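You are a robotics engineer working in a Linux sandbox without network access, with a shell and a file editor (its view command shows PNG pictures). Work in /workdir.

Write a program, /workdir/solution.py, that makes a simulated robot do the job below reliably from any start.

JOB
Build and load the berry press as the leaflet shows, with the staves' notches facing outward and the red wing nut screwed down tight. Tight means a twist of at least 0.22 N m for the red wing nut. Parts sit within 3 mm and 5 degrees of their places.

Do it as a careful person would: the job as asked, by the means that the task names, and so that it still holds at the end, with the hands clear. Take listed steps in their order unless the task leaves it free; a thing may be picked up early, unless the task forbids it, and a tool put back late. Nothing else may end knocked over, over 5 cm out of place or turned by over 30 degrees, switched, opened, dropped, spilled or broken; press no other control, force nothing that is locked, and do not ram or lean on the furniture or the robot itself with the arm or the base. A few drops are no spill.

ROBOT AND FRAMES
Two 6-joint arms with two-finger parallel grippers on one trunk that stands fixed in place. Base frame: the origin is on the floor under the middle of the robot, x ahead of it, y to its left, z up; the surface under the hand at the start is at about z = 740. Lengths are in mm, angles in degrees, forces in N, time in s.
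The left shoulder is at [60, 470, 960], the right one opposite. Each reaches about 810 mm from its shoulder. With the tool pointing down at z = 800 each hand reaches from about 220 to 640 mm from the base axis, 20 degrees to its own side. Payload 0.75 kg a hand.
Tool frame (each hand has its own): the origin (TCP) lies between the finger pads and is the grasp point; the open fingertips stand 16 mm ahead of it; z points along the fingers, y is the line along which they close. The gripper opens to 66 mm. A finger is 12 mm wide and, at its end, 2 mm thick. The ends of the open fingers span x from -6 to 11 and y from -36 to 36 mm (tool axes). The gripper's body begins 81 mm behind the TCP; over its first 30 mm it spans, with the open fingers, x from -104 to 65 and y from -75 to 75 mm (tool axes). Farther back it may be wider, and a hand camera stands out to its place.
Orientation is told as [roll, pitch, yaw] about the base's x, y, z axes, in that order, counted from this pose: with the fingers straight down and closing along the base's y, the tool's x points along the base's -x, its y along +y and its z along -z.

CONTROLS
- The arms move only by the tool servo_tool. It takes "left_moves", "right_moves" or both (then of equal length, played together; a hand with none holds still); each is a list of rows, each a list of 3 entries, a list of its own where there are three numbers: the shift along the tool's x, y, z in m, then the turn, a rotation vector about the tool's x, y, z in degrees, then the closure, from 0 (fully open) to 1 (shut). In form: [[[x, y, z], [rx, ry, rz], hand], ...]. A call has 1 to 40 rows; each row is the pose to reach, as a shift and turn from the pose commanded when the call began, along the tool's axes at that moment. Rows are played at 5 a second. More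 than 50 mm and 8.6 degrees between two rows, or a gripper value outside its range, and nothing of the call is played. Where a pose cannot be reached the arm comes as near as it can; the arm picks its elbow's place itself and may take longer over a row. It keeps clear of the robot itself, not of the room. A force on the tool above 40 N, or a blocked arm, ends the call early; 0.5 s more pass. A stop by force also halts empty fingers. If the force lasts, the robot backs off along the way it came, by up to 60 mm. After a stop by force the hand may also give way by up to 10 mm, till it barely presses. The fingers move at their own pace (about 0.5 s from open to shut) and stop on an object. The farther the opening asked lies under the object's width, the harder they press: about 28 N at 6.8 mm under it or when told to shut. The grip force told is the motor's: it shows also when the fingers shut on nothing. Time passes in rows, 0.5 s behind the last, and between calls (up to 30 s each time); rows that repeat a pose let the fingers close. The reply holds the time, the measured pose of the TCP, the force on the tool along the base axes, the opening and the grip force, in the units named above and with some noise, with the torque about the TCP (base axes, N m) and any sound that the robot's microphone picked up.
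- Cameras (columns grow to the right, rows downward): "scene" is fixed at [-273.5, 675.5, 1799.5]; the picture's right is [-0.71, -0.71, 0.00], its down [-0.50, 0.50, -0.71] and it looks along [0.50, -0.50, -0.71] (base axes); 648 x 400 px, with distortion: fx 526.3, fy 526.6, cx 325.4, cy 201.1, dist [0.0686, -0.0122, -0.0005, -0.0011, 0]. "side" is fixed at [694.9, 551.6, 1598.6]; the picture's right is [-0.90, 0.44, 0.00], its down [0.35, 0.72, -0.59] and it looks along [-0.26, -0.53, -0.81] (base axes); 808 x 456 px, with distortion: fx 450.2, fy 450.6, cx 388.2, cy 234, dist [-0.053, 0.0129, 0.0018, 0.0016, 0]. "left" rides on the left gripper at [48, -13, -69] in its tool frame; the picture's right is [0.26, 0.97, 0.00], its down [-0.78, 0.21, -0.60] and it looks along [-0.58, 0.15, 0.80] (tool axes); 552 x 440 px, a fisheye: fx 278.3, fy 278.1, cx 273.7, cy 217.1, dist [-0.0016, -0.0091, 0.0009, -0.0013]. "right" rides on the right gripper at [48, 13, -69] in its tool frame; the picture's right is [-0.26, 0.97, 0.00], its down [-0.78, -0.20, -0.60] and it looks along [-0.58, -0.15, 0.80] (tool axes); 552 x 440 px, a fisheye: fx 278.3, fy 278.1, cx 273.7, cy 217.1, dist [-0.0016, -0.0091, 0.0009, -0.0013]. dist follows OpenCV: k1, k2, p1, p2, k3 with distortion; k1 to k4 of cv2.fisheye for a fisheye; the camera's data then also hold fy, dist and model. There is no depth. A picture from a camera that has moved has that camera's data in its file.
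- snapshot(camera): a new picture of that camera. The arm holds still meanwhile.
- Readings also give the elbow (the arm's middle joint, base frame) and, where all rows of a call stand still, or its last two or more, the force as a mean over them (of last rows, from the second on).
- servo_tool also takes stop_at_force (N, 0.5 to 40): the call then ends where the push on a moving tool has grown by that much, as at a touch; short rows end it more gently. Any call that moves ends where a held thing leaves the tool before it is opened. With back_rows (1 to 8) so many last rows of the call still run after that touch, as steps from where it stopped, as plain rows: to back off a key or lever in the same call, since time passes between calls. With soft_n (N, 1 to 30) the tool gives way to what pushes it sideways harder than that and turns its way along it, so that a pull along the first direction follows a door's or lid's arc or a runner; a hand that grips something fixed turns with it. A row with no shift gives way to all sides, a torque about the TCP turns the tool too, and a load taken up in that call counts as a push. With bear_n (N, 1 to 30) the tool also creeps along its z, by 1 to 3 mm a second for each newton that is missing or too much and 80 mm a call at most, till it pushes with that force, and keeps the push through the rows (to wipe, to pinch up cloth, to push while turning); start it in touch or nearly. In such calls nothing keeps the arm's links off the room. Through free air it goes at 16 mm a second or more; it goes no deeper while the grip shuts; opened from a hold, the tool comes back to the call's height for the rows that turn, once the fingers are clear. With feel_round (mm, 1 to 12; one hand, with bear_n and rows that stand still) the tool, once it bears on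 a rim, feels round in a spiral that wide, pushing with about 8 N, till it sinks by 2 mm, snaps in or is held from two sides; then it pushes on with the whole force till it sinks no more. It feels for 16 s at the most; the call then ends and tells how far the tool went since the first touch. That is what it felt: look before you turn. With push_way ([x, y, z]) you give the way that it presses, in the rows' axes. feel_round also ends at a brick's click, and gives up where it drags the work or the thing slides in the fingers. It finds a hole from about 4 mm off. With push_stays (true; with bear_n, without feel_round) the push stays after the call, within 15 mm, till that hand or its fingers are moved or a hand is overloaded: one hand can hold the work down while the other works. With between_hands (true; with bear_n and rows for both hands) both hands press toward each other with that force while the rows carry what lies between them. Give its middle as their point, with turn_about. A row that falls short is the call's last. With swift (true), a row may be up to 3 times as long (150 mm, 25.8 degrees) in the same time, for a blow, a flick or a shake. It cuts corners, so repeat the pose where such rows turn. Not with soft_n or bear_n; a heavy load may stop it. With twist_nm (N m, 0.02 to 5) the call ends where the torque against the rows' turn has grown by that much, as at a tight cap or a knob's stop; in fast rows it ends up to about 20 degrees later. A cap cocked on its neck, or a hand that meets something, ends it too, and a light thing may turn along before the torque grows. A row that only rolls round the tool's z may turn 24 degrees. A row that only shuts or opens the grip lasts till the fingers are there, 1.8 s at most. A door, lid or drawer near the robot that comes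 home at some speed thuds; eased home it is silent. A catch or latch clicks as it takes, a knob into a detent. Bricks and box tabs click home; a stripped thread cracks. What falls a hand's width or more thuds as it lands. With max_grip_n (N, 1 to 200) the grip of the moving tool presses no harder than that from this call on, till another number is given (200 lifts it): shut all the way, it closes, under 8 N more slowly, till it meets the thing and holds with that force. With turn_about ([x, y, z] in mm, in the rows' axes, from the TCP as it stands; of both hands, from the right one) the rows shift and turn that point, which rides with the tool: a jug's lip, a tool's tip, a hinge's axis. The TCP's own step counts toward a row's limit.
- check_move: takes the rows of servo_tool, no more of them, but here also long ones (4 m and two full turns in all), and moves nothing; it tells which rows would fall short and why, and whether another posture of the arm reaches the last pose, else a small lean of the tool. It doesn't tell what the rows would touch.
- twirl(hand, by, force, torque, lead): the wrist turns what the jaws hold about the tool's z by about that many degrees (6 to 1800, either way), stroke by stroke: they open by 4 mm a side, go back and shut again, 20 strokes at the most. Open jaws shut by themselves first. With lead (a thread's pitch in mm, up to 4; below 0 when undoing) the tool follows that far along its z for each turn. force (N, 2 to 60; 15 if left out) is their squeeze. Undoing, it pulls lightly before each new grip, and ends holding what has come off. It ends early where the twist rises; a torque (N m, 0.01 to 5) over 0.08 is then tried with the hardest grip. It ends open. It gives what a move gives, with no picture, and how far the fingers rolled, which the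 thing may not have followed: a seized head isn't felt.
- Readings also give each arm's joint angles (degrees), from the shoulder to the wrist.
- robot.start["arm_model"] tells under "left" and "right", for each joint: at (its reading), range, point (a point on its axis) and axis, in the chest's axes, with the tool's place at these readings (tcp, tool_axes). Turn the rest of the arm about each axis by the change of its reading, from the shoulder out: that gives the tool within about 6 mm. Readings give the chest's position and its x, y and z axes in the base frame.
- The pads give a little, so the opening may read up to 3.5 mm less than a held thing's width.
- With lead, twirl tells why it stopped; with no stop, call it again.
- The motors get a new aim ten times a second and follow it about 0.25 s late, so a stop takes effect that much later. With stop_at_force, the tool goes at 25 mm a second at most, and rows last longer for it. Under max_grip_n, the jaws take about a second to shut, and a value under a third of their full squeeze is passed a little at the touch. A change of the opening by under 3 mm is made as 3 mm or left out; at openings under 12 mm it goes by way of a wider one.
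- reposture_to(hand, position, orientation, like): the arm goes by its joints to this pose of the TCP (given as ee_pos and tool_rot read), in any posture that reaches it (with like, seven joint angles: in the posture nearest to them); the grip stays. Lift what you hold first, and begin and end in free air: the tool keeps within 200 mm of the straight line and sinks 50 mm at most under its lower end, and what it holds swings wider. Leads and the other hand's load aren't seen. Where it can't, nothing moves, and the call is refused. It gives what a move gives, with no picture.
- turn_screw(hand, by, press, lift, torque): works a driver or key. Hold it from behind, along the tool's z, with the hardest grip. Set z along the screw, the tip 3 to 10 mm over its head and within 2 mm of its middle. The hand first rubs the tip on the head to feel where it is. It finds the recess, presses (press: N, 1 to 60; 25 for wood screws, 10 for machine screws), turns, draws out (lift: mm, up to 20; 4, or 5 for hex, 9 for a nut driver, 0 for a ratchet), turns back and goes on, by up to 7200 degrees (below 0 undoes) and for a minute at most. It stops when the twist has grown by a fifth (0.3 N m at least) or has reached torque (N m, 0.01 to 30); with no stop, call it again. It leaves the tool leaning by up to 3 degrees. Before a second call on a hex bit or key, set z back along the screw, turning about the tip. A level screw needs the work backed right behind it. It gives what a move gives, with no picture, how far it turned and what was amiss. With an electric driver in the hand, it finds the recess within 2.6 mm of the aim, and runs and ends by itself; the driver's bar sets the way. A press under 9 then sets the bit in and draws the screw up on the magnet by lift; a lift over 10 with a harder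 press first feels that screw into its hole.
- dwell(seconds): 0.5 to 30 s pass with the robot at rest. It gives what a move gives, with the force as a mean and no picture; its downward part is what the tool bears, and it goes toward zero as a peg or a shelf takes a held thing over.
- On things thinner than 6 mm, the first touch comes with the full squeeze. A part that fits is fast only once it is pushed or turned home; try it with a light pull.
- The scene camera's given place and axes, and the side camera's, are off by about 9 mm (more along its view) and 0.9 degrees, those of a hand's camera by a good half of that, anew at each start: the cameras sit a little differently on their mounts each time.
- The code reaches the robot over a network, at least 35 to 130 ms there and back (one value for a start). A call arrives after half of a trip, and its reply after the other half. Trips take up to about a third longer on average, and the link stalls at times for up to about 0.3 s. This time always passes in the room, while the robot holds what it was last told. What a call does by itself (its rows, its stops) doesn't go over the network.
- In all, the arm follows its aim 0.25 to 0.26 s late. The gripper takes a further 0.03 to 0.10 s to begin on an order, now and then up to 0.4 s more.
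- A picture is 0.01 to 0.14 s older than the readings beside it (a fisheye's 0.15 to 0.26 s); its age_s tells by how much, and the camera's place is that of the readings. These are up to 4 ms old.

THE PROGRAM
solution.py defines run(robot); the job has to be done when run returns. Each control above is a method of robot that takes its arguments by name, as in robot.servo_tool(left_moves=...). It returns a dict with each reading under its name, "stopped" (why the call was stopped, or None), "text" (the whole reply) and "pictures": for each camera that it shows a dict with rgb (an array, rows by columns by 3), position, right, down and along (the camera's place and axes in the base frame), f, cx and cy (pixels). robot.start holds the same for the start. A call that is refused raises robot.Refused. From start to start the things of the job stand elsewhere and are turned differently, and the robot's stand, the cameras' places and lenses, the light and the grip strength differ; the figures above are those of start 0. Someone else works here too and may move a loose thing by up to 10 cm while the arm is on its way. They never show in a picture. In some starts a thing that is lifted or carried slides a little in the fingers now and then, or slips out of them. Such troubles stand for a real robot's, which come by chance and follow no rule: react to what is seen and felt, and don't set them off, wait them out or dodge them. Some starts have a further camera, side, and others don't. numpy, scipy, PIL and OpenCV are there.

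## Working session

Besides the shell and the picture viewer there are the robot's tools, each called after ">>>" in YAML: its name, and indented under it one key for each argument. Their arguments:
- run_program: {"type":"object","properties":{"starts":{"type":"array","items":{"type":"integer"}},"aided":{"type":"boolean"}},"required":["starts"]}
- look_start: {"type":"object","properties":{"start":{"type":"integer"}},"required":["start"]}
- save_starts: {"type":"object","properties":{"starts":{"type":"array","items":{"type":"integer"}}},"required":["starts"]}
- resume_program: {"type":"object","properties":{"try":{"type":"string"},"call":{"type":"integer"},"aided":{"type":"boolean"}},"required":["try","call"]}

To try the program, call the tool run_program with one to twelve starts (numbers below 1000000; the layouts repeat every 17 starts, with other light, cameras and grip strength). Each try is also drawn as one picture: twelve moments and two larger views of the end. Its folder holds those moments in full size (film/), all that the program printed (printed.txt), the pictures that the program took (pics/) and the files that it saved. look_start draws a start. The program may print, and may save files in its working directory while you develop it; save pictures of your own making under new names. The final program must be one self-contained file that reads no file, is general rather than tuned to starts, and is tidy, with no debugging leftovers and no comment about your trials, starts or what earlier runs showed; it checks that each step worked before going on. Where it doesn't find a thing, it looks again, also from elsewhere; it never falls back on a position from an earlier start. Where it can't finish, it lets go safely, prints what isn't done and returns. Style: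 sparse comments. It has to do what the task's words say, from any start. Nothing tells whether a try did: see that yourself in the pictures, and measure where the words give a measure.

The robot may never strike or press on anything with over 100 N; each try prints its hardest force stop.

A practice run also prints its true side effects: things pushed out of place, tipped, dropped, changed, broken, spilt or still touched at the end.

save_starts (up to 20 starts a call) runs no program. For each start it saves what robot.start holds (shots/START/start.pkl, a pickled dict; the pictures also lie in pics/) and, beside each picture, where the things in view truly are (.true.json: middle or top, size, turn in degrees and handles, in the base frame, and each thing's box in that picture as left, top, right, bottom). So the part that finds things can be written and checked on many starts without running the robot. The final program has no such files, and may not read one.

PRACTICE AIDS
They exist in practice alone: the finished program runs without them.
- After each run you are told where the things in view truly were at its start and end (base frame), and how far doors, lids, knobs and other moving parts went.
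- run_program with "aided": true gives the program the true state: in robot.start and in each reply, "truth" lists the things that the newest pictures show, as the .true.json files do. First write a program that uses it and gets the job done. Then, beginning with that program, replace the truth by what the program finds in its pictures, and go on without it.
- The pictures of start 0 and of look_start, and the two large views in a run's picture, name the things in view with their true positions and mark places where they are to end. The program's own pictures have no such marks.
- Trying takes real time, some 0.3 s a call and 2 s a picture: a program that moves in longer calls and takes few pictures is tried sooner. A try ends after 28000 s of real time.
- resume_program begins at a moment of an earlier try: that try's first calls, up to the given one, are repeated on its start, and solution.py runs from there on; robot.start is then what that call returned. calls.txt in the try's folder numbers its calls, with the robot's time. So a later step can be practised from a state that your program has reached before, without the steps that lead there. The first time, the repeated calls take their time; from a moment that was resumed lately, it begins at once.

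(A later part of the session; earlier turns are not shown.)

```bash
cd /workdir; cat src/20_shapes.py src/22_base.py src/24_parts.py src/35_fit.py src/37_find.py src/38_calib.py; cat lg
```

```text
def finger_shape(side):
    def points(rows):
        return [(x, side * y, z) for x, y, z in rows]
    blade = [(8.8, 0, 16), (-0.9, 0, 16), (8.8, 2.1, 16), (-0.9, 2.1, 16),
             (20.2, 5.7, -42), (20.2, 27.8, -42), (-25.8, 6.9, -54), (-25.8, 26, -54)]
    shape = Shape('dark').hull(points(blade), step=1.5, sharp=120, keep=lambda a, b: max(a[2], b[2]) > 0)
    swollen = [(x + np.sign(x - 4), y + (1 if i % 2 * (i > 3) or i in (2, 3) else -1), z + 1) for i, (x, y, z) in enumerate(blade)]
    shape.cover = Shape().hull(points(swollen), weight=0)
    knuckle = [(21, -41), (26, -46), (28, -54), (25, -61), (20, -80), (-26, -80), (-27, -52)]
    shape.cover.hull(points([(x, y, z) for x, z in knuckle for y in (4.5, 29)]), weight=0)
    return shape


FINGERS = {side: finger_shape(side) for side in (-1, 1)}


def fingers(width, **options):
    return [Body(FINGERS[side], pose(y=side * width / 2), **options) for side in (-1, 1)]


def hand_shape(side):
    body = Shape().box((-26, 26), (-76, 76), (-112, -76), weight=0).box((-104, -20), (-24, 24), (-140, -92), weight=0)
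    return body.box((25, 68), (side * 3, side * 25), (-95, -66), weight=0).box((-35, 35), (-35, 35), (-235, -110), weight=0)


HANDS = {'left': hand_shape(-1), 'right': hand_shape(1)}


@lru_cache(None)
def hand_cloud(side, width):
    """Points on the gripper's body and its fingers, in the tool's frame; a narrow gap between the fingers counts as solid."""
    clouds = [HANDS[side].skin(7)]
    for way, finger in FINGERS.items():
        tip, rest = finger.skin(2), finger.cover.skin(5)
        points = np.vstack([tip[tip[:, 2] > -25], rest[rest[:, 2] <= -25]])
        clouds.append(points + EY * way * width / 2)
    if width < 26:
        clouds.append(points[::3] * [1, 0, 1])
    return np.vstack(clouds)


def base_shape():
    s = Shape('green').lathe([(0, 39.7), (91.6, 39.7), (93.5, 46), (97, 62), (91.5, 62), (91.5, FLOOR), (0, FLOOR)], hide=(5,), sharp=40)
    top, slant = 67.3, np.tan(np.radians(18))
    for k in range(10):
        at = pose(yaw=18 + 36 * k)
        wall = [(77.3, FLOOR), (77.3, top), (72.1, top), (70.2, 64.6), (70.2, FLOOR)]
        s.hull(apply(at, [(r, side * r * slant, z) for side in (-1, 1) for r, z in wall]), sharp=35,
               keep=lambda a, b: min(a[2], b[2]) > 60 and norm(a - b) > 20)
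        lip = [(50.6, FLOOR), (50.6, top), (54.2, top), (55.2, 65.5), (55.2, FLOOR)]
        s.hull(apply(at, [(r, y, z) for y in (-10, 10) for r, z in lip]), sharp=35, keep=lambda a, b: max(a[2], b[2]) > 60)
        wedge = [(59, 3.2, FLOOR), (59, 3.2, 64), (59.6, 2.2, top), (73.4, 7.9, FLOOR), (73.4, 7.9, 64), (73.4, 6.7, top)]
        s.hull(apply(pose(yaw=36 * k), [(r, side * y, z) for side in (-1, 1) for r, y, z in wedge]), sharp=35,
               keep=lambda a, b: min(a[2], b[2]) > 66)
    s.prism([(-9.1, FLOOR), (9.1, FLOOR), (6.4, 57.4), (-6.4, 57.4)], (-46, 46))
    leg = [(105.7, 10, 2.5), (88, 10, 2.5), (76.6, 12.8, 39.7), (50, 12.8, 39.7)]
    for a in (90, 210, 330):
        s.hull(apply(pose(yaw=a), [(r, side * y, z) for side in (-1, 1) for r, y, z in leg]), keep=lambda a, b: min(a[2], b[2]) < 30)
    return s


FLOOR, SPINDLE_TOP = 50.0, 216.0
BASE = base_shape()
SPINDLE = Shape('steel').lathe([(0, 57), (6.9, 57), (6.9, SPINDLE_TOP - 4), (3.9, SPINDLE_TOP), (0, SPINDLE_TOP)], hide=(1,))
PRESS = [(BASE, np.eye(4)), (SPINDLE, np.eye(4))]
SPOUT = Shape().box((-8, 8), (-127, -85), (15, 50), weight=0)


def arc(r, y, n):
    a = np.degrees(np.arcsin(y / r))
    return [polar(b, r)[:2] for b in np.linspace(a, 180 - a, n)]


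def stave_shape():
    trunk = [(a * x, b * y, z) for a in (-1, 1) for b in (-1, 1) for x, y, z in ((13.6, 6.2, 0), (14.5, 7, 5), (14.5, 7, 77.6))]
    tenon = [(14.5, -7, 77.6), (14.5, 1.6, 77.6), (14.5, 1.6, 90), (13.3, -1.8, 95), (13.3, -6.8, 95), (14.5, -7, 90)]
    s = Shape('oak').hull(trunk, step=2, sharp=40)
    return s.hull([(a * x, y, z) for a in (-1, 1) for x, y, z in tenon], step=2, sharp=40)


def hoop_shape(Ri=67, Ro=73, H=16, L=91.5, lw=10.2, Rc=68.5, zc=7):
    s = Shape('green').lathe([(Rc, 0), (Ro, 0), (Ro, H), (Ri, H), (Ri, zc)], sharp=50)
    for side in (-1, 1):
        s.box((side * (Ro - 1), side * L), (-lw, lw), (0, H), step=2.5)
    return s


def bag_shape(R=47.7, y0=10.7, H=59.1, zc=52, Rt=45.4, yt=12.1, zb=10.1, Rb=44.4):
    rings = ((Rb, y0 + 1, 0), (R, y0, zb), (R, y0, zc), (Rt, yt, H))
    return Shape('berry').hull([(x, y - 29.5, z) for r, flat, z in rings for x, y in arc(r, flat, 17)], step=3, sharp=80)


def board_shape(R=53, H=13.7, ky=28, kr=7.8, kb=5.8, kh=40, y0=0.3, hr=9):
    s = Shape('beech')
    outer, inner = arc(R, y0, 25), arc(hr, y0, 5)
    for k in range(4):
        s.hull([(x, y - 26.5, z) for x, y in outer[6 * k:6 * k + 7] + inner[k:k + 2] for z in (0, H)], step=3, sharp=40,
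               keep=lambda a, b: norm(a - b) < 30 or max(a[1], b[1]) < -26)
    return s.lathe([(0, H), (kb, H), (kr, kh), (0, kh)], centre=(0, ky - 26.5), step=2, hide=(1,))


def block_shape():
    return Shape('walnut').box((-11.1, 11.1), (-27.1, 27.1), (0.9, 35.1), step=2.5)


def plate_shape(R=37.6, t=5.5, rb=15.8, H=19.5, rh=7.6):
    s = Shape('grey').lathe([(rh, t - 0.5), (R, t - 0.5), (R, t), (rb, t), (rb, H), (rh, H)], step=2.5, hide=(0,))
    return s.lathe([(rh, 0), (R - 1, 0), (R - 1, t - 1), (rh, t - 1)], weight=0)


def nut_shape(R=16.6, H=24.8, rh=6.7, L=44.5, t=5.3, z0=5.4, z1=24.4, ze=13.8, xe=33):
    s = Shape('red').lathe([(rh, 0), (R, 0), (R, H), (rh, H)], step=2.5)
    for side in (-1, 1):
        s.hull([(side * x, y, z) for y in (-t, t) for x, z in ((14, z0), (xe, z0), (L, ze), (L, z1), (14, z1))], step=2.5, sharp=50)
    return s


class Kind:
    """A kind of part, or a group of them: shape, the turn after which it looks the same, and its level as supplied."""

    def __init__(self, name, shape, period, level=TABLE, slots=(np.eye(4),)):
        self.name, self.shape, self.period, self.level = name, shape, period, level
        self.parts = [(shape, at) for at in slots]
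        corners = np.vstack([apply(at, np.vstack(shape.corners)) for at in slots])
        self.middle = (corners.min(0) + corners.max(0)) / 2
        self.radius = np.linalg.norm(corners - self.middle, axis=1).max()


BAG = Kind('pulp bag', bag_shape(), 360, TABLE + 4)
STAVE = Kind('stave', stave_shape(), 360, TABLE + 8)
HOOP = Kind('hoop', hoop_shape(), 180)
BOARD = Kind('half board', board_shape(), 360)
BLOCK = Kind('block', block_shape(), 180)
PLATE = Kind('plate', plate_shape(), 15)
NUT = Kind('wing nut', nut_shape(), 180)
BAG_PAIR = Kind('tray', BAG.shape, 180, BAG.level, [pose(yaw=a) @ pose(y=35) for a in (0, 180)])
STAVE_ROWS = Kind('rack', STAVE.shape, 360, STAVE.level, [pose(x, y) for y in (30, -30) for x in range(-88, 89, 44)])
RACK = Kind('rack', Shape().box((-117, 117), (-47, 47), (-8, 11), weight=0), 180)
TRAY = Kind('tray', Shape().box((-68, 68), (-77, 77), (-4, 12), weight=0), 180)


class View:
    """A picture, with its camera's mount on the tool and the tool's estimated pose."""

    def __init__(self, pic, tool, mount, white=np.zeros(3), own=()):
        self.pic, self.lens = pic, Lens(pic)
        self.tool, self.mount, self.own = tool, mount, list(own)
        logs = np.log(cv2.GaussianBlur(pic['rgb'].astype(np.float32), (0, 0), 0.6) + 10) - np.float32(white)
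        r, g, b = np.moveaxis(logs, 2, 0)
        self.tones = np.dstack([(r + g + b) / 3, r - g, b - g])
        self.masks = {}

    @property
    def camera(self):
        return self.tool @ self.mount

    def project(self, P):
        return self.lens.project(apply(inv(self.camera), P))

    def on_level(self, uv, z):
        D = self.lens.rays(uv) @ self.camera[:3, :3].T
        eye = self.camera[:3, 3]
        return eye + D * ((z - eye[2]) / np.minimum(D[:, 2], -1e-3))[:, None]

    def mask(self, colour):
        if colour not in self.masks:
            self.masks[colour] = COLOURS[colour](*np.moveaxis(self.tones, 2, 0)).astype(np.float32)
        return self.masks[colour]

    def clear(self):
        """1 where the picture shows neither the lens's rim nor the hand."""
        if 'clear' not in self.masks:
            mask = self.lens.inside(np.dstack(np.meshgrid(*map(np.arange, self.lens.size))), 0).astype(np.float32)
            for shape, T, _ in solids(self, []):
                for corners in shape.cover.corners:
                    P = (corners + (corners[:, None] - corners) * np.linspace(0, 1, 6)[:, None, None, None]).reshape(-1, 3)
                    cv2.fillConvexPoly(mask, cv2.convexHull(self.project(apply(T, P)).astype(np.int32)), 0)
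            self.masks['clear'] = mask
        return self.masks['clear']


class Body:
    """Shapes whose common pose a fit may change by about sigma, along and about the axes of a pivot."""

    def __init__(self, parts, T, sigma=0.0, held=False, pivot=None, seen=1.0):
        self.parts = [(parts, np.eye(4))] if isinstance(parts, Shape) else parts
        self.held, self.seen, self.prior = held, seen, T
        self.pivot = pivot if pivot is not None else np.eye(4) if held else pose(*T[:3, 3], yaw_of(T))
        self.sigma = np.maximum(np.broadcast_to(sigma, 6), 1e-3)
        self.d = np.zeros(6)
        self.score, self.count, self.spread = 0.0, 0, self.sigma

    @property
    def T(self):
        return self.pivot @ motion(self.d) @ inv(self.pivot) @ self.prior

    def placed(self, view):
        return view.tool @ self.T if self.held else self.T


def solids(view, bodies):
    return [(shape, body.placed(view) @ at, body.seen) for body in bodies + view.own for shape, at in body.parts]


def covered(eye, P, things):
    hidden = np.zeros(len(P), bool)
    for shape, T, seen in things:
        M = inv(T)
        hidden[~hidden] = (shape if seen else shape.cover).hides(apply(M, eye), apply(M, P[~hidden]))
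    return hidden


class Trace:
    """The edge points of one shape that a view shows, and the steps in the picture near them."""

    def __init__(self, view, shape, T, things, cropped=True):
        eye = view.camera[:3, 3]
        E = shape.outline(apply(inv(T), eye))
        E[:, :9] = np.c_[apply(T, E[:, :3]), E[:, 3:6] @ T[:3, :3].T, E[:, 6:9] @ T[:3, :3].T]
        E = E[view.lens.inside(view.project(E[:, :3]))] if cropped else E[np.abs(E[:, 6:9]).sum(1) > 0]
        E = E[~covered(eye, E[:, :3], things)]
        self.colour, self.P, self.uv = shape.colour, E[:, :3], view.project(E[:, :3])
        along = view.project(self.P + 0.1 * E[:, 3:6]) - self.uv
        self.normal = unit(along) @ [[0, 1], [-1, 0]]
        self.normal[((view.project(self.P + 0.1 * E[:, 6:9]) - self.uv) * self.normal).sum(1) < 0] *= -1
        self.weight = E[:, 9] * np.minimum(1, np.linalg.norm(along, axis=1) / 0.07)
        self.rim = np.abs(E[:, 6:9]).sum(1) > 0
        if self.rim.any():
            beyond = eye + 1500 * view.lens.rays((self.uv + 2.5 * self.normal)[self.rim]) @ view.camera[:3, :3].T
            self.rim[self.rim] = ~covered(eye, beyond, [t for t in things if t[0].colour == shape.colour])

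    def search(self, view, reach):
        s = np.arange(-reach - 4, reach + 5.0)
        line = self.uv[:, None] + s[:, None] * self.normal[:, None]
        side = (self.normal @ [[0, 1], [-1, 0]])[:, None] * 1.2
        tones = sum(sample(view.tones, line + k * side) for k in (-1, 0, 1)) / 3
        step = np.linalg.norm((tones[:, 2:] - tones[:, :-2]) * [1.0, 1.5, 1.5], axis=2)
        a, b, c = step[:, 2:-4], step[:, 3:-3], step[:, 4:-2]
        self.place = s[4:-4] + np.clip(0.5 * (a - c) / np.minimum(a - 2 * b + c, -1e-6), -0.5, 0.5)
        self.strength = np.where((b >= a) & (b > c) & (b > 0.025), b ** 2 / (b ** 2 + 0.07 ** 2), 0)
        m = sample(view.mask(self.colour), line)
        inner, outer = (m[:, 1:-7] + m[:, 2:-6]) / 2, (m[:, 6:-2] + m[:, 7:-1]) / 2
        self.strength *= np.where(self.rim[:, None], (0.02 + inner) * (1 - 0.9 * outer), 0.4 * (0.05 + inner * outer))
        self.strength *= view.lens.inside(line[:, 4:-4], 2)

    def pull(self, view, X, width):
        """How far off the nearby steps lie, how well they match, and how that changes with each point."""
        now = view.project(X)
        miss = self.place - ((now - self.uv) * self.normal).sum(1)[:, None]
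        like = self.strength * np.exp(-0.5 * (miss / width) ** 2)
        total = like.sum(1)
        grad = np.stack([((view.project(X + 0.1 * e) - now) * self.normal).sum(1) for e in np.eye(3)], 1) / 0.1
        return (like * miss).sum(1) / (total + 1e-9), total, grad


def fit(view, bodies, tool_sigma=0.0, reach=10, finest=0.8):
    """Moves the bodies and the view's tool pose till the bodies' edges lie on the picture's."""
    hand = Body([], view.tool, tool_sigma, pivot=pose(*view.tool[:3, 3]))
    watched = [b for b in bodies if b.seen]
    free = [hand] + [b for b in watched if b.sigma.max() > 0.01]
    stiffness = np.concatenate([b.sigma ** -2.0 for b in free])
    width = reach / 2
    while True:
        things, traces = solids(view, bodies), []
        for b in watched:
            for shape, at in b.parts:
                trace = Trace(view, shape, b.placed(view) @ at, things)
                trace.search(view, int(2.5 * width) + 1)
                traces.append((b, trace, apply(inv(b.placed(view)), trace.P)))
        for w in np.maximum(width * np.array([1, 1, 0.8, 0.65, 0.55]), finest):
            H, g = np.diag(stiffness), -stiffness * np.concatenate([b.d for b in free])
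            for b in watched:
                b.count = b.matched = 1e-9
            for b, trace, P in traces:
                X = apply(b.placed(view), P)
                miss, total, grad = trace.pull(view, X, w)
                weight = trace.weight * np.where(trace.rim, 1, min(1, (1.5 / w) ** 2))
                trust = weight * total / (total + 0.08)
                b.count, b.matched = b.count + weight.sum(), b.matched + trust.sum()
                trust *= b.seen * np.minimum(1, 0.25 + total) / (4 * min(w, 2.5) ** 2)
                J = np.zeros((len(X), len(g)))
                for i, f in enumerate(free):
                    if f is b or (f is hand and not b.held):
                        G = view.tool @ f.pivot if f.held else f.pivot
                        arm = np.radians(np.cross(X - apply(G, f.d[:3]), grad))
                        J[:, 6 * i:6 * i + 6] = np.c_[grad @ G[:3, :3], arm @ G[:3, :3]] * (1 if f is b else -1)
                H += J.T @ (J * trust[:, None])
                g += J.T @ (trust * miss)
            for b, step in zip(free, np.linalg.solve(H, g).reshape(-1, 6)):
                b.d = b.d + step
            view.tool = hand.T
        if width <= finest:
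            break
        width = max(width * 0.5, finest)
    for b in watched:
        b.score = b.matched / (b.count + 1)
    for b, spread in zip(free, np.sqrt(np.diag(np.linalg.inv(H))).reshape(-1, 6)):
        b.spread = spread
    view.spread, view.knowledge = hand.spread, np.linalg.inv(np.linalg.inv(H)[:6, :6]) - np.diag(stiffness[:6])


def hunt(view, parts, starts, reach):
    """For each start pose, the nearby level shift at which the outline best fences in the parts' colour."""
    colour = parts[0][0].colour
    blur = max(1.0, reach / 12)
    mask = cv2.GaussianBlur(view.mask(colour), (0, 0), blur)
    clear = view.clear()
    grid = np.stack(np.meshgrid(*[np.linspace(-reach, reach, 13)] * 2), -1).reshape(-1, 1, 2)
    found = []
    for T in starts:
        things = [(shape, T @ at, 1) for shape, at in parts]
        traces = [Trace(view, shape, at, things, False) for shape, at, _ in things]
        uv, normal = (np.vstack([getattr(t, name)[t.rim] for t in traces]) for name in ('uv', 'normal'))
        if len(uv) < 8:
            continue
        every = len(uv) // 120 + 1
        uv, normal = uv[::every] + grid, normal[::every] * 1.8 * blur
        match = ((sample(mask, uv - normal) - sample(mask, uv + normal)) * sample(clear, uv)).mean(1)
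        middle = apply(T, parts[0][0].ball()[0])
        moved = view.on_level(view.project(middle) + grid[match.argmax()], middle[2])[0]
        found.append((match.max(), shifted(T, moved - middle)))
    return sorted(found, key=lambda f: -f[0])


def swing(view, body, steps):
    """Starts a body at that one of a grid of motions at which its outline best fences in its colour."""
    shape, frame = body.parts[0][0], view.tool @ body.pivot if body.held else body.pivot
    trace = Trace(view, shape, body.placed(view), solids(view, [body]))
    if trace.rim.sum() < 8:
        return
    every = np.flatnonzero(trace.rim)[::trace.rim.sum() // 150 + 1]
    P, normal, weight = apply(inv(frame), trace.P[every]), trace.normal[every], trace.weight[every]
    mask, D = cv2.GaussianBlur(view.mask(shape.colour), (0, 0), 1.5), np.array(list(product(*steps)), float)
    turns = Rotation.from_rotvec(D[:, 3:], degrees=True).as_matrix()
    uv = view.project(apply(frame, P @ turns.transpose(0, 2, 1) + D[:, None, :3]))
    match = (sample(mask, uv - 2.5 * normal) - sample(mask, uv + 2.5 * normal)) @ weight / weight.sum()
    body.d = D[np.argmax(match - 0.01 * np.linalg.norm(D / body.sigma, axis=1))]


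def span(reach, step):
    return np.arange(-reach, reach + step / 2, step)


def blobs(view, colour, level, least):
    """Where the patches of a colour lie at that level, and their areas in square millimetres."""
    mask = cv2.morphologyEx((view.mask(colour) * view.clear() > 0.5).astype(np.uint8), cv2.MORPH_OPEN, np.ones((3, 3)))
    _, _, stats, middles = cv2.connectedComponentsWithStats(mask)
    found = []
    for pixels, uv in zip(stats[1:, cv2.CC_STAT_AREA], middles[1:]):
        p = view.on_level(uv, level)[0]
        scale = norm(p - view.camera[:3, 3]) / view.lens.f[0]
        if pixels * scale ** 2 > least and pixels > 40 and 120 < p[0] < 800 and abs(p[1]) < 750:
            found.append((p, pixels * scale ** 2, scale))
    return found


def merit(view, body):
    """How well a fitted body matches: its edges, the colour they fence in, and how much of it is in view."""
    things, eye = solids(view, [body]), view.camera[:3, 3]
    steps, shown = [[0]], []
    for shape, T, _ in things[:len(body.parts)]:
        trace, mask = Trace(view, shape, T, things), view.mask(shape.colour)
        steps.append((sample(mask, trace.uv - 3 * trace.normal) - sample(mask, trace.uv + 3 * trace.normal))[trace.rim])
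        uv = view.project(apply(T, shape.skin(6)))
        shown.append((sample(view.clear(), uv) * view.lens.inside(uv)).mean())
    return body.score * np.concatenate(steps).mean() * np.mean(shown)


def spot(view, kind, near=None, within=0.0):
    """Bodies of a kind that the view shows upright on their level, the best first."""
    tool, found = view.tool, []
    for p, area, scale in blobs(view, kind.shape.colour, kind.level + kind.middle[2], 0.35 * kind.radius ** 2):
        if area > 12 * kind.radius ** 2 or scale > 2.0 or (near is not None and norm((p - near)[:2]) > within):
            continue
        starts = [pose(p[0], p[1], kind.level, yaw) for yaw in range(0, kind.period, 15)]
        tried = []
        for match, T in hunt(view, kind.parts, starts, min(0.8 * kind.radius, 50) / scale):
            if match < 0.12 or len(tried) == 3:
                break
            if all(abs(wrap(yaw_of(T) - yaw_of(S), kind.period)) > 35 for S in tried):
                tried.append(T)
                T = hunt(view, kind.parts, [T @ pose(yaw=a) for a in (-6, 0, 6)], 12)[0][1]
                body = Body(kind.parts, T, (8, 8, 0, 0, 0, 10))
                fit(view, [body], (0, 0, 3, 0.3, 0.3, 0), reach=int(3 + 6 / scale))
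                body.merit = merit(view, body) + max(0, body.score - 0.55)
                view.tool = tool
                found.append(body)
    return sorted(found, key=lambda b: -b.merit)


def floor_plan(views):
    """How near the table's front edge lies, and points of the table where the leaflet or a wall stands."""
    P = np.stack(np.meshgrid(np.arange(120, 900, 6.0), np.arange(-800, 800, 6.0), TABLE), -1)[:, :, 0]
    wood, paper = np.zeros((2, *P.shape[:2]))
    for view in views:
        uv = view.project(P)
        sees = sample(view.clear(), uv) * view.lens.inside(uv) * (np.linalg.norm(P - view.camera[:3, 3], axis=2) < 750)
        wood += sees * sample(view.mask('table'), uv)
        paper += sees * sample(view.mask('paper'), uv)
    bare = cv2.morphologyEx((wood > 0.7).astype(np.uint8), cv2.MORPH_OPEN, np.ones((5, 5)))
    front = np.median(P[0, bare.argmax(1), 0][np.abs(P[:, 0, 1]) < 250]) + 20
    _, labels, stats, _ = cv2.connectedComponentsWithStats(((paper > np.maximum(wood, 0.7)) & (P[..., 0] > 560)).astype(np.uint8))
    walls = ((labels > 0) & (stats[labels, cv2.CC_STAT_AREA] > 300)).astype(np.uint8)
    return front, P[cv2.morphologyEx(walls, cv2.MORPH_CLOSE, np.ones((9, 9))) > 0]


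def sight_base(view, tool_sigma, facing=None):
    """The best match of the base in a view, as (merit, pose), or None; the view's tool pose is left as it was."""
    tool, best = view.tool, None
    yaws, turns = (range(0, 120, 12), (0, 120, 240)) if facing is None else ([facing], [0])
    for p, _, scale in blobs(view, 'green', TABLE + FLOOR, 7000):
        found = hunt(view, PRESS[:1], [pose(p[0], p[1], TABLE, yaw) for yaw in yaws], 40 / scale)
        found = found and hunt(view, PRESS[:1], [found[0][1] @ pose(yaw=yaw) for yaw in span(12, 4)], 12 / scale)
        for yaw in turns if found and found[0][0] > 0.1 else ():
            body = Body(PRESS, found[0][1] @ pose(yaw=yaw), (12, 12, 0, 0, 0, 3))
            fit(view, [body], tool_sigma, reach=16)
            view.tool = tool
            if body.score > 0.55 and (best is None or body.score > best[1].score):
                best = (found[0][0] * body.score, body)
    return best and (best[0], best[1].T)


def calibrate(views):
    """The base's pose and both arms' joint offsets that agree with the survey's pictures."""
    loose = (10, 10, 10, 2.5, 2.5, 2.5)
    sightings = [(view, *found) for view in views for found in [sight_base(view, loose)] if found]
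    if not sightings:
        return None, None

    def backing(T):
        return [(view, merit, S) for view, merit, S in sightings
                if norm(S[:3, 3] - T[:3, 3]) < 120 and abs(wrap(yaw_of(S) - yaw_of(T))) < 17]
    sightings = max((backing(T) for _, _, T in sightings), key=lambda group: sum(merit for _, merit, _ in group))
    seen = []
    for view, _, T in sightings:
        fit(view, [Body(PRESS, T)], loose, reach=12)
        scatter = np.linalg.inv(view.knowledge) + np.diag([2, 2, 2, 0.4, 0.4, 0.4]) ** 2
        seen.append((view, inv(T) @ view.tool, np.linalg.cholesky(np.linalg.inv(scatter)).T))

    def unpack(x):
        return pose(x[0], x[1], TABLE, x[2]), dict(zip(SHOULDER, x[3:].reshape(2, 6)))

    def misses(x):
        base, offsets = unpack(x)
        return np.concatenate([weight @ change(forward(view.side, view.q + offsets[view.side]), base @ tool)
                               for view, tool, weight in seen] + [x[3:] / 2])
    T = sightings[0][2]
    return unpack(least_squares(misses, np.r_[T[:2, 3], yaw_of(T), np.zeros(12)], loss='soft_l1', f_scale=2).x)
#!/bin/bash
# lg RUN [pattern] : compact log
f=$(ls -d /workdir/runs/$1* | head -1)/log.txt
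grep -v '^left_\|^rig\|^  ' $f | grep -E "${2:-.}" | sed -E 's/ +/ /g; s/\[ /[/g; s/ \]/]/g; s/-0\.([] ])/0\1/g; s/\.([] ])/\1/g' | cut -c1-${W:-150}
```

```bash
cd /workdir; cat src/10_geom.py src/15_kin.py src/32_colours.py dev/harness.py; ls runs | tail -12; ls dev
```

```text
from collections import Counter
from functools import lru_cache, partial
from itertools import product

import numpy as np
import cv2
from scipy.ndimage import maximum_filter1d
from scipy.optimize import least_squares
from scipy.spatial import ConvexHull, cKDTree
from scipy.spatial.transform import Rotation

TABLE = 740.0
EX, EY, EZ = np.eye(3)


# ---------------------------------------------------------------- geometry

def unit(v):
    v = np.asarray(v, float)
    return v / (np.linalg.norm(v, axis=-1, keepdims=True) + 1e-12)


def norm(v):
    return float(np.linalg.norm(v))


def wrap(a, period=360.0):
    return (a + period / 2) % period - period / 2


def heading(v):
    return float(np.degrees(np.arctan2(v[1], v[0])))


def polar(angle, r=1.0, z=0.0):
    return np.array([r * np.cos(np.radians(angle)), r * np.sin(np.radians(angle)), z])


def pose(x=0.0, y=0.0, z=0.0, yaw=0.0):
    T = turn(EZ * yaw)
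    T[:3, 3] = x, y, z
    return T


def turn(rotvec):
    T = np.eye(4)
    T[:3, :3] = cv2.Rodrigues(np.radians(rotvec))[0]
    return T


def motion(d):
    """Pose from a shift (mm) and a rotation vector (degrees)."""
    T = turn(d[3:])
    T[:3, 3] = d[:3]
    return T


def offset(T):
    return np.r_[T[:3, 3], Rotation.from_matrix(T[:3, :3]).as_rotvec(degrees=True)]


def inv(T):
    M = np.eye(4)
    M[:3, :3] = T[:3, :3].T
    M[:3, 3] = -T[:3, :3].T @ T[:3, 3]
    return M


def apply(T, P):
    return np.asarray(P, float) @ T[:3, :3].T + T[:3, 3]


def shifted(T, d):
    M = T.copy()
    M[:3, 3] += d
    return M


def yaw_of(T):
    return heading(T[:3, 0])


def lean_of(T):
    return float(np.degrees(np.arccos(np.clip(T[2, 2], -1, 1))))


def gap(A, B):
    """Distance and angle between two poses."""
    d = offset(inv(A) @ B)
    return norm(d[:3]), norm(d[3:])


# ---------------------------------------------------------------- kinematics

SHOULDER = {'left': np.array([60.0, 470.0, 960.0]), 'right': np.array([60.0, -470.0, 960.0])}
DOWN = turn(EY * 180)
UPPER, FORE, HAND = np.array([59.55, 0, 300.0]), 300.0, 199.8
REACH = 590.0
PLATFORM = np.array([160.0, 838.0])  # its front face and its top


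def forward(side, q):
    T = pose(*SHOULDER[side], q[0]) @ turn(EY * q[1]) @ pose(*UPPER) @ turn(EY * q[2]) @ pose(z=FORE, yaw=q[3])
    return T @ turn(EY * q[4]) @ pose(z=HAND, yaw=q[5])


def wrist(side, T):
    return T[:3, 3] - HAND * T[:3, 2] - SHOULDER[side]


def joints(side, T):
    w, upper, bend = wrist(side, T), norm(UPPER), np.arctan2(UPPER[0], UPPER[2])
    elbow = np.arccos(np.clip((w @ w - upper ** 2 - FORE ** 2) / (2 * FORE * upper), -1, 1))
    lift = np.arctan2(np.hypot(w[0], w[1]), w[2]) - np.arctan2(FORE * np.sin(elbow), upper + FORE * np.cos(elbow))
    q = np.r_[heading(w), np.degrees([lift - bend, elbow + bend])]
    M = (inv(pose(yaw=q[0]) @ turn(EY * (q[1] + q[2]))) @ T)[:3, :3]
    return np.r_[q, heading(M[:, 2]), np.degrees(np.arccos(np.clip(M[2, 2], -1, 1))), heading(M[2] * [-1, 1, 1])]


def change(A, B):
    """Shift and turn from pose A to pose B, along the base axes."""
    return np.r_[B[:3, 3] - A[:3, 3], Rotation.from_matrix(B[:3, :3] @ A[:3, :3].T).as_rotvec(degrees=True)]


def jacobian(side, q):
    T = forward(side, q)
    return np.transpose([change(T, forward(side, q + 0.01 * e)) / 0.01 for e in np.eye(6)])


def above(x, level, soft):
    return np.clip((x - level) / (2 * soft) + 0.5, 0, 1)


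def between(x, low, high, soft):
    return above(x, low, soft) - above(x, high, soft)


# Tones are logarithms, counted from the table's colour.
COLOURS = {
    'green': lambda light, red, blue: above(-red, 0.22, 0.08),
    'dark': lambda light, red, blue: above(-light, 0.5, 0.25),
    'steel': lambda light, red, blue: 0.5 + 0 * light,
    'oak': lambda light, red, blue: above(red, 0.16, 0.05) * above(-blue, 0.1, 0.06),
    'glossy oak': lambda light, red, blue: between(red, 0.13, 0.6, 0.07),
    'tan': lambda light, red, blue: above(red, 0.05, 0.08) * (1 - above(red + blue, 0.42, 0.08)),
    'walnut': lambda light, red, blue: between(red, 0.19, 0.55, 0.05) * between(blue, -0.3, 0.08, 0.05),
    'red': lambda light, red, blue: above(red - blue, 0.4, 0.1) * above(red, 0.55, 0.1),
    'berry': lambda light, red, blue: between(red, 0.08, 0.74, 0.05) * above(blue - np.minimum(0.4 * red, 0.1), 0.03, 0.05),
    'pale berry': lambda light, red, blue: above(red, 0.05, 0.1) * above(red + blue, 0.15, 0.15),
    'beech': lambda light, red, blue: above(red - blue + np.maximum(0.17 * light, 0.35 * light), 0.085, 0.07) * above(-red, -0.21, 0.04),
    'grey': lambda light, red, blue: above(blue - red, 0.11, 0.05) * between(red, -0.2, 0.08, 0.04),
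    'table': lambda light, red, blue: between(red, -0.08, 0.1, 0.02) * between(blue, -0.18, 0.11, 0.02) * above(light, -0.9, 0.1),
    'paper': lambda light, red, blue: above(blue - red, 0.16, 0.04) * above(light, -0.5, 0.1),
}


# ---------------------------------------------------------------- dev harness
import pickle as _pk, time as _time, os as _os, traceback as _tb, sys as _sys
np.set_printoptions(precision=1, suppress=True, linewidth=200)
RESUME = None
_S = dict(calls=0, pics=0, t0=_time.time(), log=None, rec=None, clock=0, shows=0)
def log(*a):
    if _S['log'] is None: _S['log'] = open('log.txt', 'w')
    print('[%d %.0f]' % (_S['calls'], _S['clock']), *['%.2f' % x if isinstance(x, (float, np.floating)) else x for x in a], file=_S['log'], flush=True)
def show(view, bodies):
    _os.makedirs('ov', exist_ok=True); B = list(bodies.values()); th = solids(view, B)
    a = (255 * (view.pic['rgb'][:, :, ::-1] / 255.) ** .7).astype(np.uint8); a = cv2.resize(a, None, fx=2, fy=2, interpolation=cv2.INTER_CUBIC)
    for b in B:
        for s, at in b.parts if b.seen else ():
            t = Trace(view, s, b.placed(view) @ at, th)
            for u, r in zip(t.uv, t.rim): cv2.circle(a, tuple((((u + .5) * 2 - .5) * 16).astype(int).tolist()), 14, (0, 255, 255) if b.held else (0, 0, 255) if r else (255, 0, 255), -1, cv2.LINE_AA, 4)
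    _S['shows'] += 1; cv2.imwrite('ov/%03d_%d.jpg' % (_S['calls'], _S['shows']), a[::-1, ::-1], [1, 85])
class _Pk(_pk.Pickler):
    def persistent_id(s, o):
        if isinstance(o, _Rec): return ('robot',)
        if isinstance(o, Kind): return ('kind', [k for k, v in globals().items() if v is o][0])
        if isinstance(o, Grasp): return ('grasp', *[(list(GRASPS).index(k), v.index(o)) for k, v in GRASPS.items() if o in v][0])
        if isinstance(o, Seat): return ('seat', list(SEATS).index(o.kind), SEATS[o.kind].index(o))
    def reducer_override(s, o):
        if type(o) in (Arm, Thing): return (dict, (), None, None, iter([('__cls', type(o).__name__)] + list(o.__dict__.items())))
        return NotImplemented
def true_error(b, t):
    tr = _S.get('truth') or []; tr = tr.get('things', tr) if isinstance(tr, dict) else tr
    base = [x for x in tr if x['name'] == 'press base']; p = apply(t.T, t.kind.middle)
    c = [x for x in tr if x['name'].split()[-1] == t.kind.name.split()[-1] and norm(x['centre'] - p) < 14]
    if not c or not t.seat: return ''
    B = pose(*base[0]['centre'][:2], TABLE, yaw_of(b.base)) @ pose(y=8.4) if base else b.base
    S = B @ t.seat.at; d = apply(inv(S), c[0]['centre'])
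    return 'TRUE%s %s yaw %.1f tilt %s base %s' % ('' if base else '?', d[:3] - [0, 0, t.kind.middle[2]], wrap(c[0]['yaw'] - yaw_of(S), 180), c[0]['tilt'], (B - b.base)[:2, 3])
def mark(b, name):
    _os.makedirs('ck', exist_ok=True); log('MARK', name, 'real %.0f' % (_time.time() - _S['t0']))
    _keep(b)
def _keep(b):
    try: _os.makedirs('ck', exist_ok=True); _Pk(open('ck/%d.pkl' % _S['calls'], 'wb')).dump(b.__dict__)
    except Exception as e: log('NOKEEP', e)
def revive(b):
    _S['b'] = b
    if not RESUME: return b
    class U(_pk.Unpickler):
        def persistent_load(s, p): return b.arms['left'].robot if p[0] == 'robot' else globals()[p[1]] if p[0] == 'kind' else GRASPS[list(GRASPS)[p[1]]][p[2]] if p[0] == 'grasp' else SEATS[list(SEATS)[p[1]]][p[2]]
    memo = {}
    def back(o):
        if id(o) in memo: return memo[id(o)]
        if isinstance(o, dict) and '__cls' in o:
            x = memo[id(o)] = object.__new__(globals()[o['__cls']]); x.__dict__.update({k: back(v) if k != 'reply' else v for k, v in o.items() if k != '__cls'}); return x
        if isinstance(o, Counter): return o
        if isinstance(o, dict): return {k: back(v) for k, v in o.items()}
        return [back(v) for v in o] if isinstance(o, list) else o
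    d = U(open(RESUME, 'rb')).load(); b.__dict__.update(back(d)); _S['calls'] = int(RESUME.split('/')[-1][:-4]); return b
class _Rec:
    def __init__(s, r): s.r, s.start, s.Refused = r, r.start, r.Refused; s.f = open('rec.pkl', 'wb'); _pk.dump({k: v for k, v in r.start.items() if k != 'pictures'}, s.f)
    def __getattr__(s, name):
        def call(**kw):
            try: out = getattr(s.r, name)(**kw)
            except s.Refused as e: log('REFUSED', name, e); _pk.dump((name, kw, None), s.f); raise
            _S['calls'] += 1; _S['clock'] = out.get('clock', _S['clock'])
            keep = dict(out); _S['truth'] = out.get('truth', _S.get('truth'))
            if out.get('pictures'): keep['pictures'] = {k: dict(p, rgb=cv2.imencode('.png', p['rgb'])[1]) for k, p in out['pictures'].items()}
            keep['call'] = _S['calls']; _pk.dump((name, kw, keep), s.f); s.f.flush()
            if name == 'snapshot' and _S.get('b'): _keep(_S['b'])
            if 'sound' in out['text'].lower() or 'hear' in out['text'].lower(): log('SOUND', [l for l in out['text'].split('\n') if 'sound' in l.lower() or 'hear' in l.lower()])
            return out
        return call
_run = run
def run(robot):
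    try: _run(_Rec(robot))
    except Exception: log(_tb.format_exc()); print(_tb.format_exc().split('\n')[-2][:100])
    log('END real %.0f' % (_time.time() - _S['t0']))
023_start25
023_start27
024_start34
024_start35
024_start36
024_start37
024_start38
024_start39
024_start40
024_start41
024_start42
024_start43
an1.py
an2.py
b1.py
b2.py
b3.py
b4.py
bagtrack.py
base.pkl
base1.py
base2.py
c1.py
c2.py
cal1.pkl
cal1.py
cal2.py
calrun.py
cam.py
cl.py
crops.py
d1.py
d2.py
d3.py
data.py
e1.py
ed.py
f1.py
f2.py
f3.py
g1.py
g2.py
g3.py
g4.py
g5.py
h1.py
harness.py
jl.py
lay.py
lib0.py
m1.py
m2.py
m3.py
mont.py
names.py
ov.py
p3.py
parts1.py
parts2.py
pick1.py
plantest.py
pt2.py
pv.py
rec.py
rect.py
replay.py
s1.py
sfit.py
shapefit.py
st1.py
sv.pkl
sv.py
t1.py
t2.py
tools.py
top.py
tt.py
```

View /workdir/start0/pics/000_side.png

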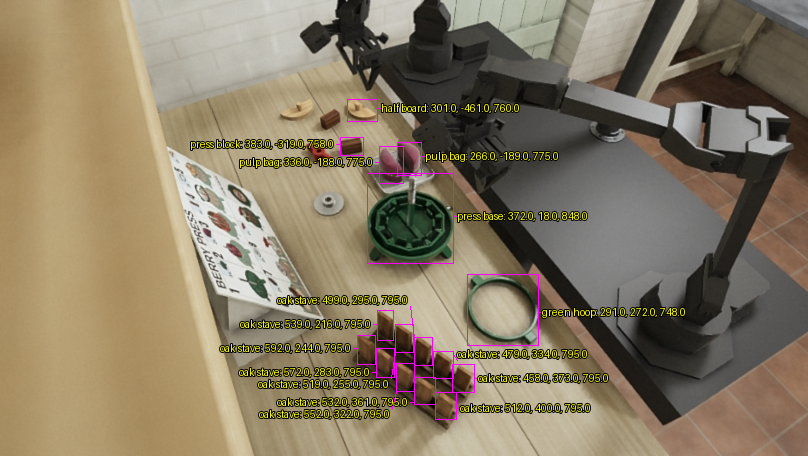

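```bash
cd /workdir; W=170 ./lg 024_start39 'MARK|LOST|RECOVER|found|STOPPED|move|Not|Trace|plan block|sight block|SOUND' | tail -60
```

```text
[578 887] found block [274.2 84.3 740 0 0 2.5] 0.92
[578 887] plan block 1 cost 7.2 9 [44]
[578 887] move left 4 lean 24 [274.2 84.3 740] [385.5 189.8 865.7] True
[580 891] sight block score 0.80 merit 0.78 [-7.3 -6.3 0 0 0 -1.1] [3.1 3 -2.4 0.3 -0.4 0]
[580 891] plan block 1 cost 3.9 9 [52]
[580 891] move left 0 lean 0 [267.2 77.6 740] [385.5 189.8 865.7] True
[583 898] sight block score 0.32 merit 0.06 [-4.4 0.7 0 0 0 0.3] [2 -0.3 -2 0 -0.1 0]
[583 898] LOST block [267.2 77.6 740]
[585 902] found block [274.1 84.1 740 0 0 1.8] 0.92
[585 902] plan block 1 cost 7.2 9 [45]
[585 902] move left 4 lean 24 [274.1 84.1 740] [385.5 189.8 865.7] True
[587 906] sight block score 0.78 merit 0.77 [-7.4 -6.2 0 0 0 -0.4] [3.2 2.8 -2.5 0.3 -0.2 0]
[587 906] plan block 1 cost 3.9 9 [52]
[587 906] move left 0 lean 0 [266.8 77.7 740] [385.5 189.8 865.7] True
[590 913] sight block score 0.30 merit 0.06 [-4.4 0.5 0 0 0 0.4] [1.9 -0.2 -2.2 0 -0.1 0]
[590 913] LOST block [266.8 77.7 740]
[592 917] found block [274.2 83.7 740 0 0 1.9] 0.87
[592 917] plan block 1 cost 7.2 9 [45]
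[592 917] move left 4 lean 24 [274.2 83.7 740] [385.5 189.8 865.7] True
[594 921] sight block score 0.81 merit 0.79 [-7.2 -5.8 0 0 0 -0.5] [3.1 2.7 -2.5 0.3 -0.4 0]
[594 921] plan block 1 cost 3.9 9 [52]
[594 921] move left 0 lean 0 [267.2 77.6 740] [385.5 189.8 865.7] True
[597 928] sight block score 0.31 merit 0.07 [-4.3 0.8 0 0 0 0.3] [1.9 -0.3 -1.7 0 -0.1 0]
[597 928] LOST block [267.2 77.6 740]
[599 932] found block [274.4 83.8 740 0 0 2.5] 0.93
[599 932] plan block 1 cost 7.2 9 [46]
[599 932] move left 4 lean 24 [274.4 83.8 740] [385.5 189.8 865.7] True
[601 936] sight block score 0.83 merit 0.81 [-7.4 -5.8 0 0 0 -1.1] [3.2 2.7 -2.1 0.3 -0.5 0]
[601 936] plan block 1 cost 3.9 9 [53]
[601 936] move left 0 lean 0 [267.3 77.7 740] [385.5 189.8 865.7] True
[604 943] sight block score 0.28 merit 0.08 [-4 0.4 0 0 0 3.3] [1.8 -0.1 -2.1 0 -0.1 0]
[604 943] LOST block [267.3 77.7 740]
[606 947] found block [274.1 83.8 740 0 0 1.8] 0.93
[606 947] plan block 1 cost 7.2 9 [45]
[606 947] move left 4 lean 24 [274.1 83.8 740] [385.5 189.8 865.7] True
[608 951] sight block score 0.78 merit 0.76 [-7.5 -5.9 0 0 0 -0.6] [3.3 2.7 -2.3 0.3 -0.2 0]
[608 951] plan block 1 cost 3.9 9 [52]
[608 951] move left 0 lean 0 [266.8 77.7 740] [385.5 189.8 865.7] True
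[611 958] sight block score 0.28 merit 0.08 [-3.3 0.5 0 0 0 3.7] [1.5 -0.2 -2.3 0 -0.1 0]
[611 958] LOST block [266.8 77.7 740]
[613 962] found block [274.1 84 740 0 0 2.2] 0.91
[613 962] plan block 1 cost 7.2 9 [45]
[613 962] move left 4 lean 24 [274.1 84 740] [385.5 189.8 865.7] True
[615 966] sight block score 0.83 merit 0.81 [-7.1 -6 0 0 0 -0.7] [3 2.8 -2.1 0.3 -0.5 0]
[615 966] plan block 1 cost 3.9 9 [53]
[615 966] move left 0 lean 0 [267.3 77.7 740] [385.5 189.8 865.7] True
[618 973] sight block score 0.31 merit 0.07 [-4.6 0.7 0 0 0 0.2] [2.1 -0.3 -2.2 0 -0.1 0]
[618 973] LOST block [267.3 77.7 740]
[620 977] found block [274.5 84.3 740 0 0 2.2] 0.87
[620 977] plan block 1 cost 7.2 9 [44]
[620 977] move left 4 lean 24 [274.5 84.3 740] [385.5 189.8 865.7] True
[622 981] sight block score 0.77 merit 0.76 [-7.8 -6.3 0 0 0 -0.8] [3.4 2.9 -2.5 0.3 -0.1 0]
[622 981] plan block 1 cost 3.9 9 [52]
[622 981] move left 0 lean 0 [267 77.7 740] [385.5 189.8 865.7] True
[625 988] sight block score 0.29 merit 0.08 [-3.8 0.3 0 0 0 3.3] [1.7 -0.1 -1.9 0 -0.1 0]
[625 988] LOST block [267 77.7 740]
[627 992] found block [274.1 84 740 0 0 2.6] 0.90
[627 992] plan block 1 cost 7.2 9 [44]
[627 992] move left 4 lean 24 [274.1 84 740] [385.5 189.8 865.7] True
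[629 996] sight block score 0.77 merit 0.75 [-7.6 -6.1 0 0 0 -1.2] [3.2 2.8 -2.5 0.3 -0.1 0]
```

```bash
cd /workdir; W=170 ./lg 024_start40 | grep -v 'settled\|arrived' | sed -n '/MARK pulp/,$p' | head -70
```

```text
[123 205] MARK pulp bag real 303
[123 205] plan stave 9 cost 2.0 24 [30, 24, 24, 24, 26, 28, 24, 22, 21, 23]
[123 205] move left 9 lean 0 [502.1 311.9 748] [414.7 45.2 790] True
[125 210] rack [np.float64(4.3), np.float64(3.8)]
[125 210] sight stave score 0.64 merit 0.29 [0.5 1.3 0 0.9 -0.5 -2.3] [-0.8 -2.1 1.9 -0.2 -0.5 0.4]
[128 215] gripped 7.20 8.60 32.90 [0.7 -0.7 -0.1 0 -0.3 -0.2]
[131 223] grip 0.72 [-0.1 0.1 -0.2 -0.4 0.4 -0.1]
[131 223] aim press 0.65 [0.5 -1 -0.3 0.3 0.2 0] [0.3 0.6 0.4 0.2 0.1 0.2]
[138 231] grip 0.66 [0.1 0 -0.1 0.5 0.3 -0.3]
[138 231] aim press 0.65 [-0.3 0.1 -0.3 0 -0.1 0] [0.3 0.6 0.5 0.3 0.1 0.2]
[138 231] gate [1.2 -0.5 -0.2 -0.4 -0.4 0.3]
[140 232] grip 0.67 [0 0 0 -0.1 0 0]
[140 232] aim press 0.65 [-0.2 0.1 0.1 0.1 0 0] [0.3 0.6 0.5 0.3 0.1 0.2]
[140 232] gate [-0.2 0.3 -2.1 -0.2 -0.1 0]
[141 234] sunk to 7.50 [-0.1 0.8 -9.4 0 0 0] [-0.2 -0.9 3.9]
[142 236] sunk to -2.00 [0.1 0.6 2.3 -0.1 -0.1 0] [2 -2.8 8]
[146 240] PLACED stave score 0.66 [0.5 0.8 0.4 0.6 -0.4]
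[146 240] seated stave score 0.66 [0.5 0.8 0.4 0.6 -0.4] TRUE [-0.4 0.2 0.5] yaw 0.3 tilt 0 base [-8.1 1.7]
[146 240] plan stave 0 cost 2.0 15 [26, 24, 24, 26, 28, 24, 22, 21, 23]
[146 240] move left 0 lean 0 [514.6 487.5 748] [437.1 76.8 790] True
[149 247] sight stave score 0.00 merit 0.00 [0 0 0 0 0 0] [-0.1 -1.9 4 -0.2 -0.2 0.1]
[149 247] LOST stave [514.6 487.5 748]
[151 250] found stave [556.5 266.2 748 0 0 87.8] 0.68
[151 250] plan stave 0 cost 2.0 15 [26, 24, 25, 16, 24, 22, 21, 23, 17]
[151 250] move left 0 lean 0 [574.4 483.2 748] [437.1 76.8 790] True
[153 255] sight stave score 0.01 merit 0.00 [0 0 0 0 0 0] [1.8 -2 4.3 -0.2 0 0]
[153 255] LOST stave [574.4 483.2 748]
[157 261] found stave [442.4 -55.3 748 0 0 99] 0.35
[157 261] plan stave 0 cost 2.0 15 [26, 24, 25, 16, 24, 22, 22, 17, 32]
[157 261] move left 0 lean 0 [511.5 443.6 748] [437.1 76.8 790] True
[159 266] sight stave score 0.68 merit 0.47 [0.3 0.1 0 -0.6 0.3 0.6] [-1.1 -2.3 4.7 0 -0.4 0.1]
[163 272] gripped 7.20 8.60 32.80 [-0.9 -0.1 1.1 0.1 0.5 0]
[167 283] grip 0.73 [-0.8 -0.2 1.1 -0.5 0.4 0]
[167 283] aim press 0.62 [-0.5 -1.6 0.6 -0.3 0.2 -0.2] [0.6 0.4 0.5 0.1 0.3 0.2]
[172 289] grip 0.75 [-0.2 0 0.2 0.1 -0.1 -0.4]
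[172 289] aim press 0.62 [-0.4 0.1 -0.1 0 -0.1 -0.1] [0.5 0.3 0.4 0.1 0.2 0.2]
[172 289] gate [0.6 0.3 -2.1 0.3 0 0.6]
[173 291] sunk to 7.50 [-0.7 1.4 -13.8 0.7 0.3 0.6] [0.7 -1 6.6]
[174 293] sunk to -2.00 [-0.7 1.3 1.1 1 0.3 0.5] [4.8 -4.4 12.1]
[178 297] PLACED stave score 0.71 [0 0.2 0.2 0.4 0]
[178 297] seated stave score 0.71 [0 0.2 0.2 0.4 0] TRUE [-0.5 -0.1 0.5] yaw 1.3 tilt 0 base [-8.1 1.7]
[178 297] plan stave 8 cost 1.9 18 [26, 25, 16, 24, 22, 22, 17, 31]
[178 297] move left 9 lean 0 [505.2 355.8 748] [378 32.8 790] True
[181 303] sight stave score 0.63 merit 0.23 [0.9 1.7 0 1 -0.5 -3.6] [-1.5 -0.8 1.5 -0.3 -0.5 0.2]
[186 310] gripped 7.40 8.60 33.00 [0.5 -0.7 -0.9 0 0.3 -0.2]
[189 318] grip 0.67 [-0.4 0.1 0.3 0 0.6 -0.5]
[189 318] aim press 0.65 [0.9 0.1 0.5 0 0 0.2] [0.4 0.5 0.5 0.2 0.1 0.2]
[196 325] grip 0.69 [0 0 0.1 -0.3 0 0.3]
[196 325] aim press 0.67 [-0.1 0.5 -0.8 0.1 0.1 0.1] [0.4 0.4 0.4 0.2 0.2 0.2]
[196 325] gate [0.8 -1.1 0.9 -0.3 0.1 -0.2]
[198 326] grip 0.69 [0.1 0 -0.2 0 0.1 0]
[198 326] aim press 0.67 [0.1 -0.2 0 0 0 0] [0.4 0.4 0.4 0.2 0.2 0.2]
[198 326] gate [0.3 -0.2 0.9 -0.1 0.1 0.2]
[199 329] sunk to 7.50 [-0.2 1.3 -11.5 0.4 0.2 0.3] [0.1 -1.5 5.2]
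[200 330] sunk to -2.00 [0.4 0.5 1.7 0.4 0.2 0.3] [1.5 -2.9 7.7]
[204 335] PLACED stave score 0.71 [0.2 0 -0.6 1.1 -1.1]
[204 335] seated stave score 0.71 [0.2 0 -0.6 1.1 -1.1] TRUE [0.8 -0.5 0.5] yaw 0.3 tilt 0 base [-8.1 1.7]
[204 335] plan stave 1 cost 1.9 12 [30, 16, 24, 22, 22, 17, 31]
[204 335] move left 0 lean 0 [571.3 439.3 748] [436.6 115.6 790] True
[207 342] sight stave score 0.63 merit 0.38 [-0.2 -1.1 0 -0.1 0.4 0] [2.5 -2.3 4.4 -0.1 0 0.2]
[211 348] gripped 7.40 8.60 33.40 [0.9 -0.3 0.2 -0.2 0 0]
[214 356] grip 0.77 [0.3 -0.1 1 0 0.4 -0.5]
[214 356] aim press 0.62 [-0.2 -1 0 -0.4 0.1 -0.2] [0.3 0.5 0.4 0.2 0.1 0.2]
[218 361] grip 0.76 [-0.2 -0.1 0.4 0 -0.1 -0.2]
[218 361] aim press 0.59 [-0.2 0.2 0.2 0.1 -0.1 0] [0.3 0.5 0.4 0.2 0.1 0.2]
[218 361] gate [0.4 -0.9 0.7 -0.2 0.1 -0.1]
[219 363] sunk to 7.50 [-1.1 0.3 -12.8 0.3 0.2 -0.1] [-5.6 6 8.1]
[220 364] sunk to -2.00 [-0.7 0.5 1.4 0.3 0.3 -0.2] [3.7 -3.2 9.5]
[224 369] PLACED stave score 0.70 [-0.2 0.1 -0.2 0.6 0.8]
[224 369] seated stave score 0.70 [-0.2 0.1 -0.2 0.6 0.8] TRUE [-0.8 -0.2 0.5] yaw 1.3 tilt 0 base [-8.1 1.7]
```

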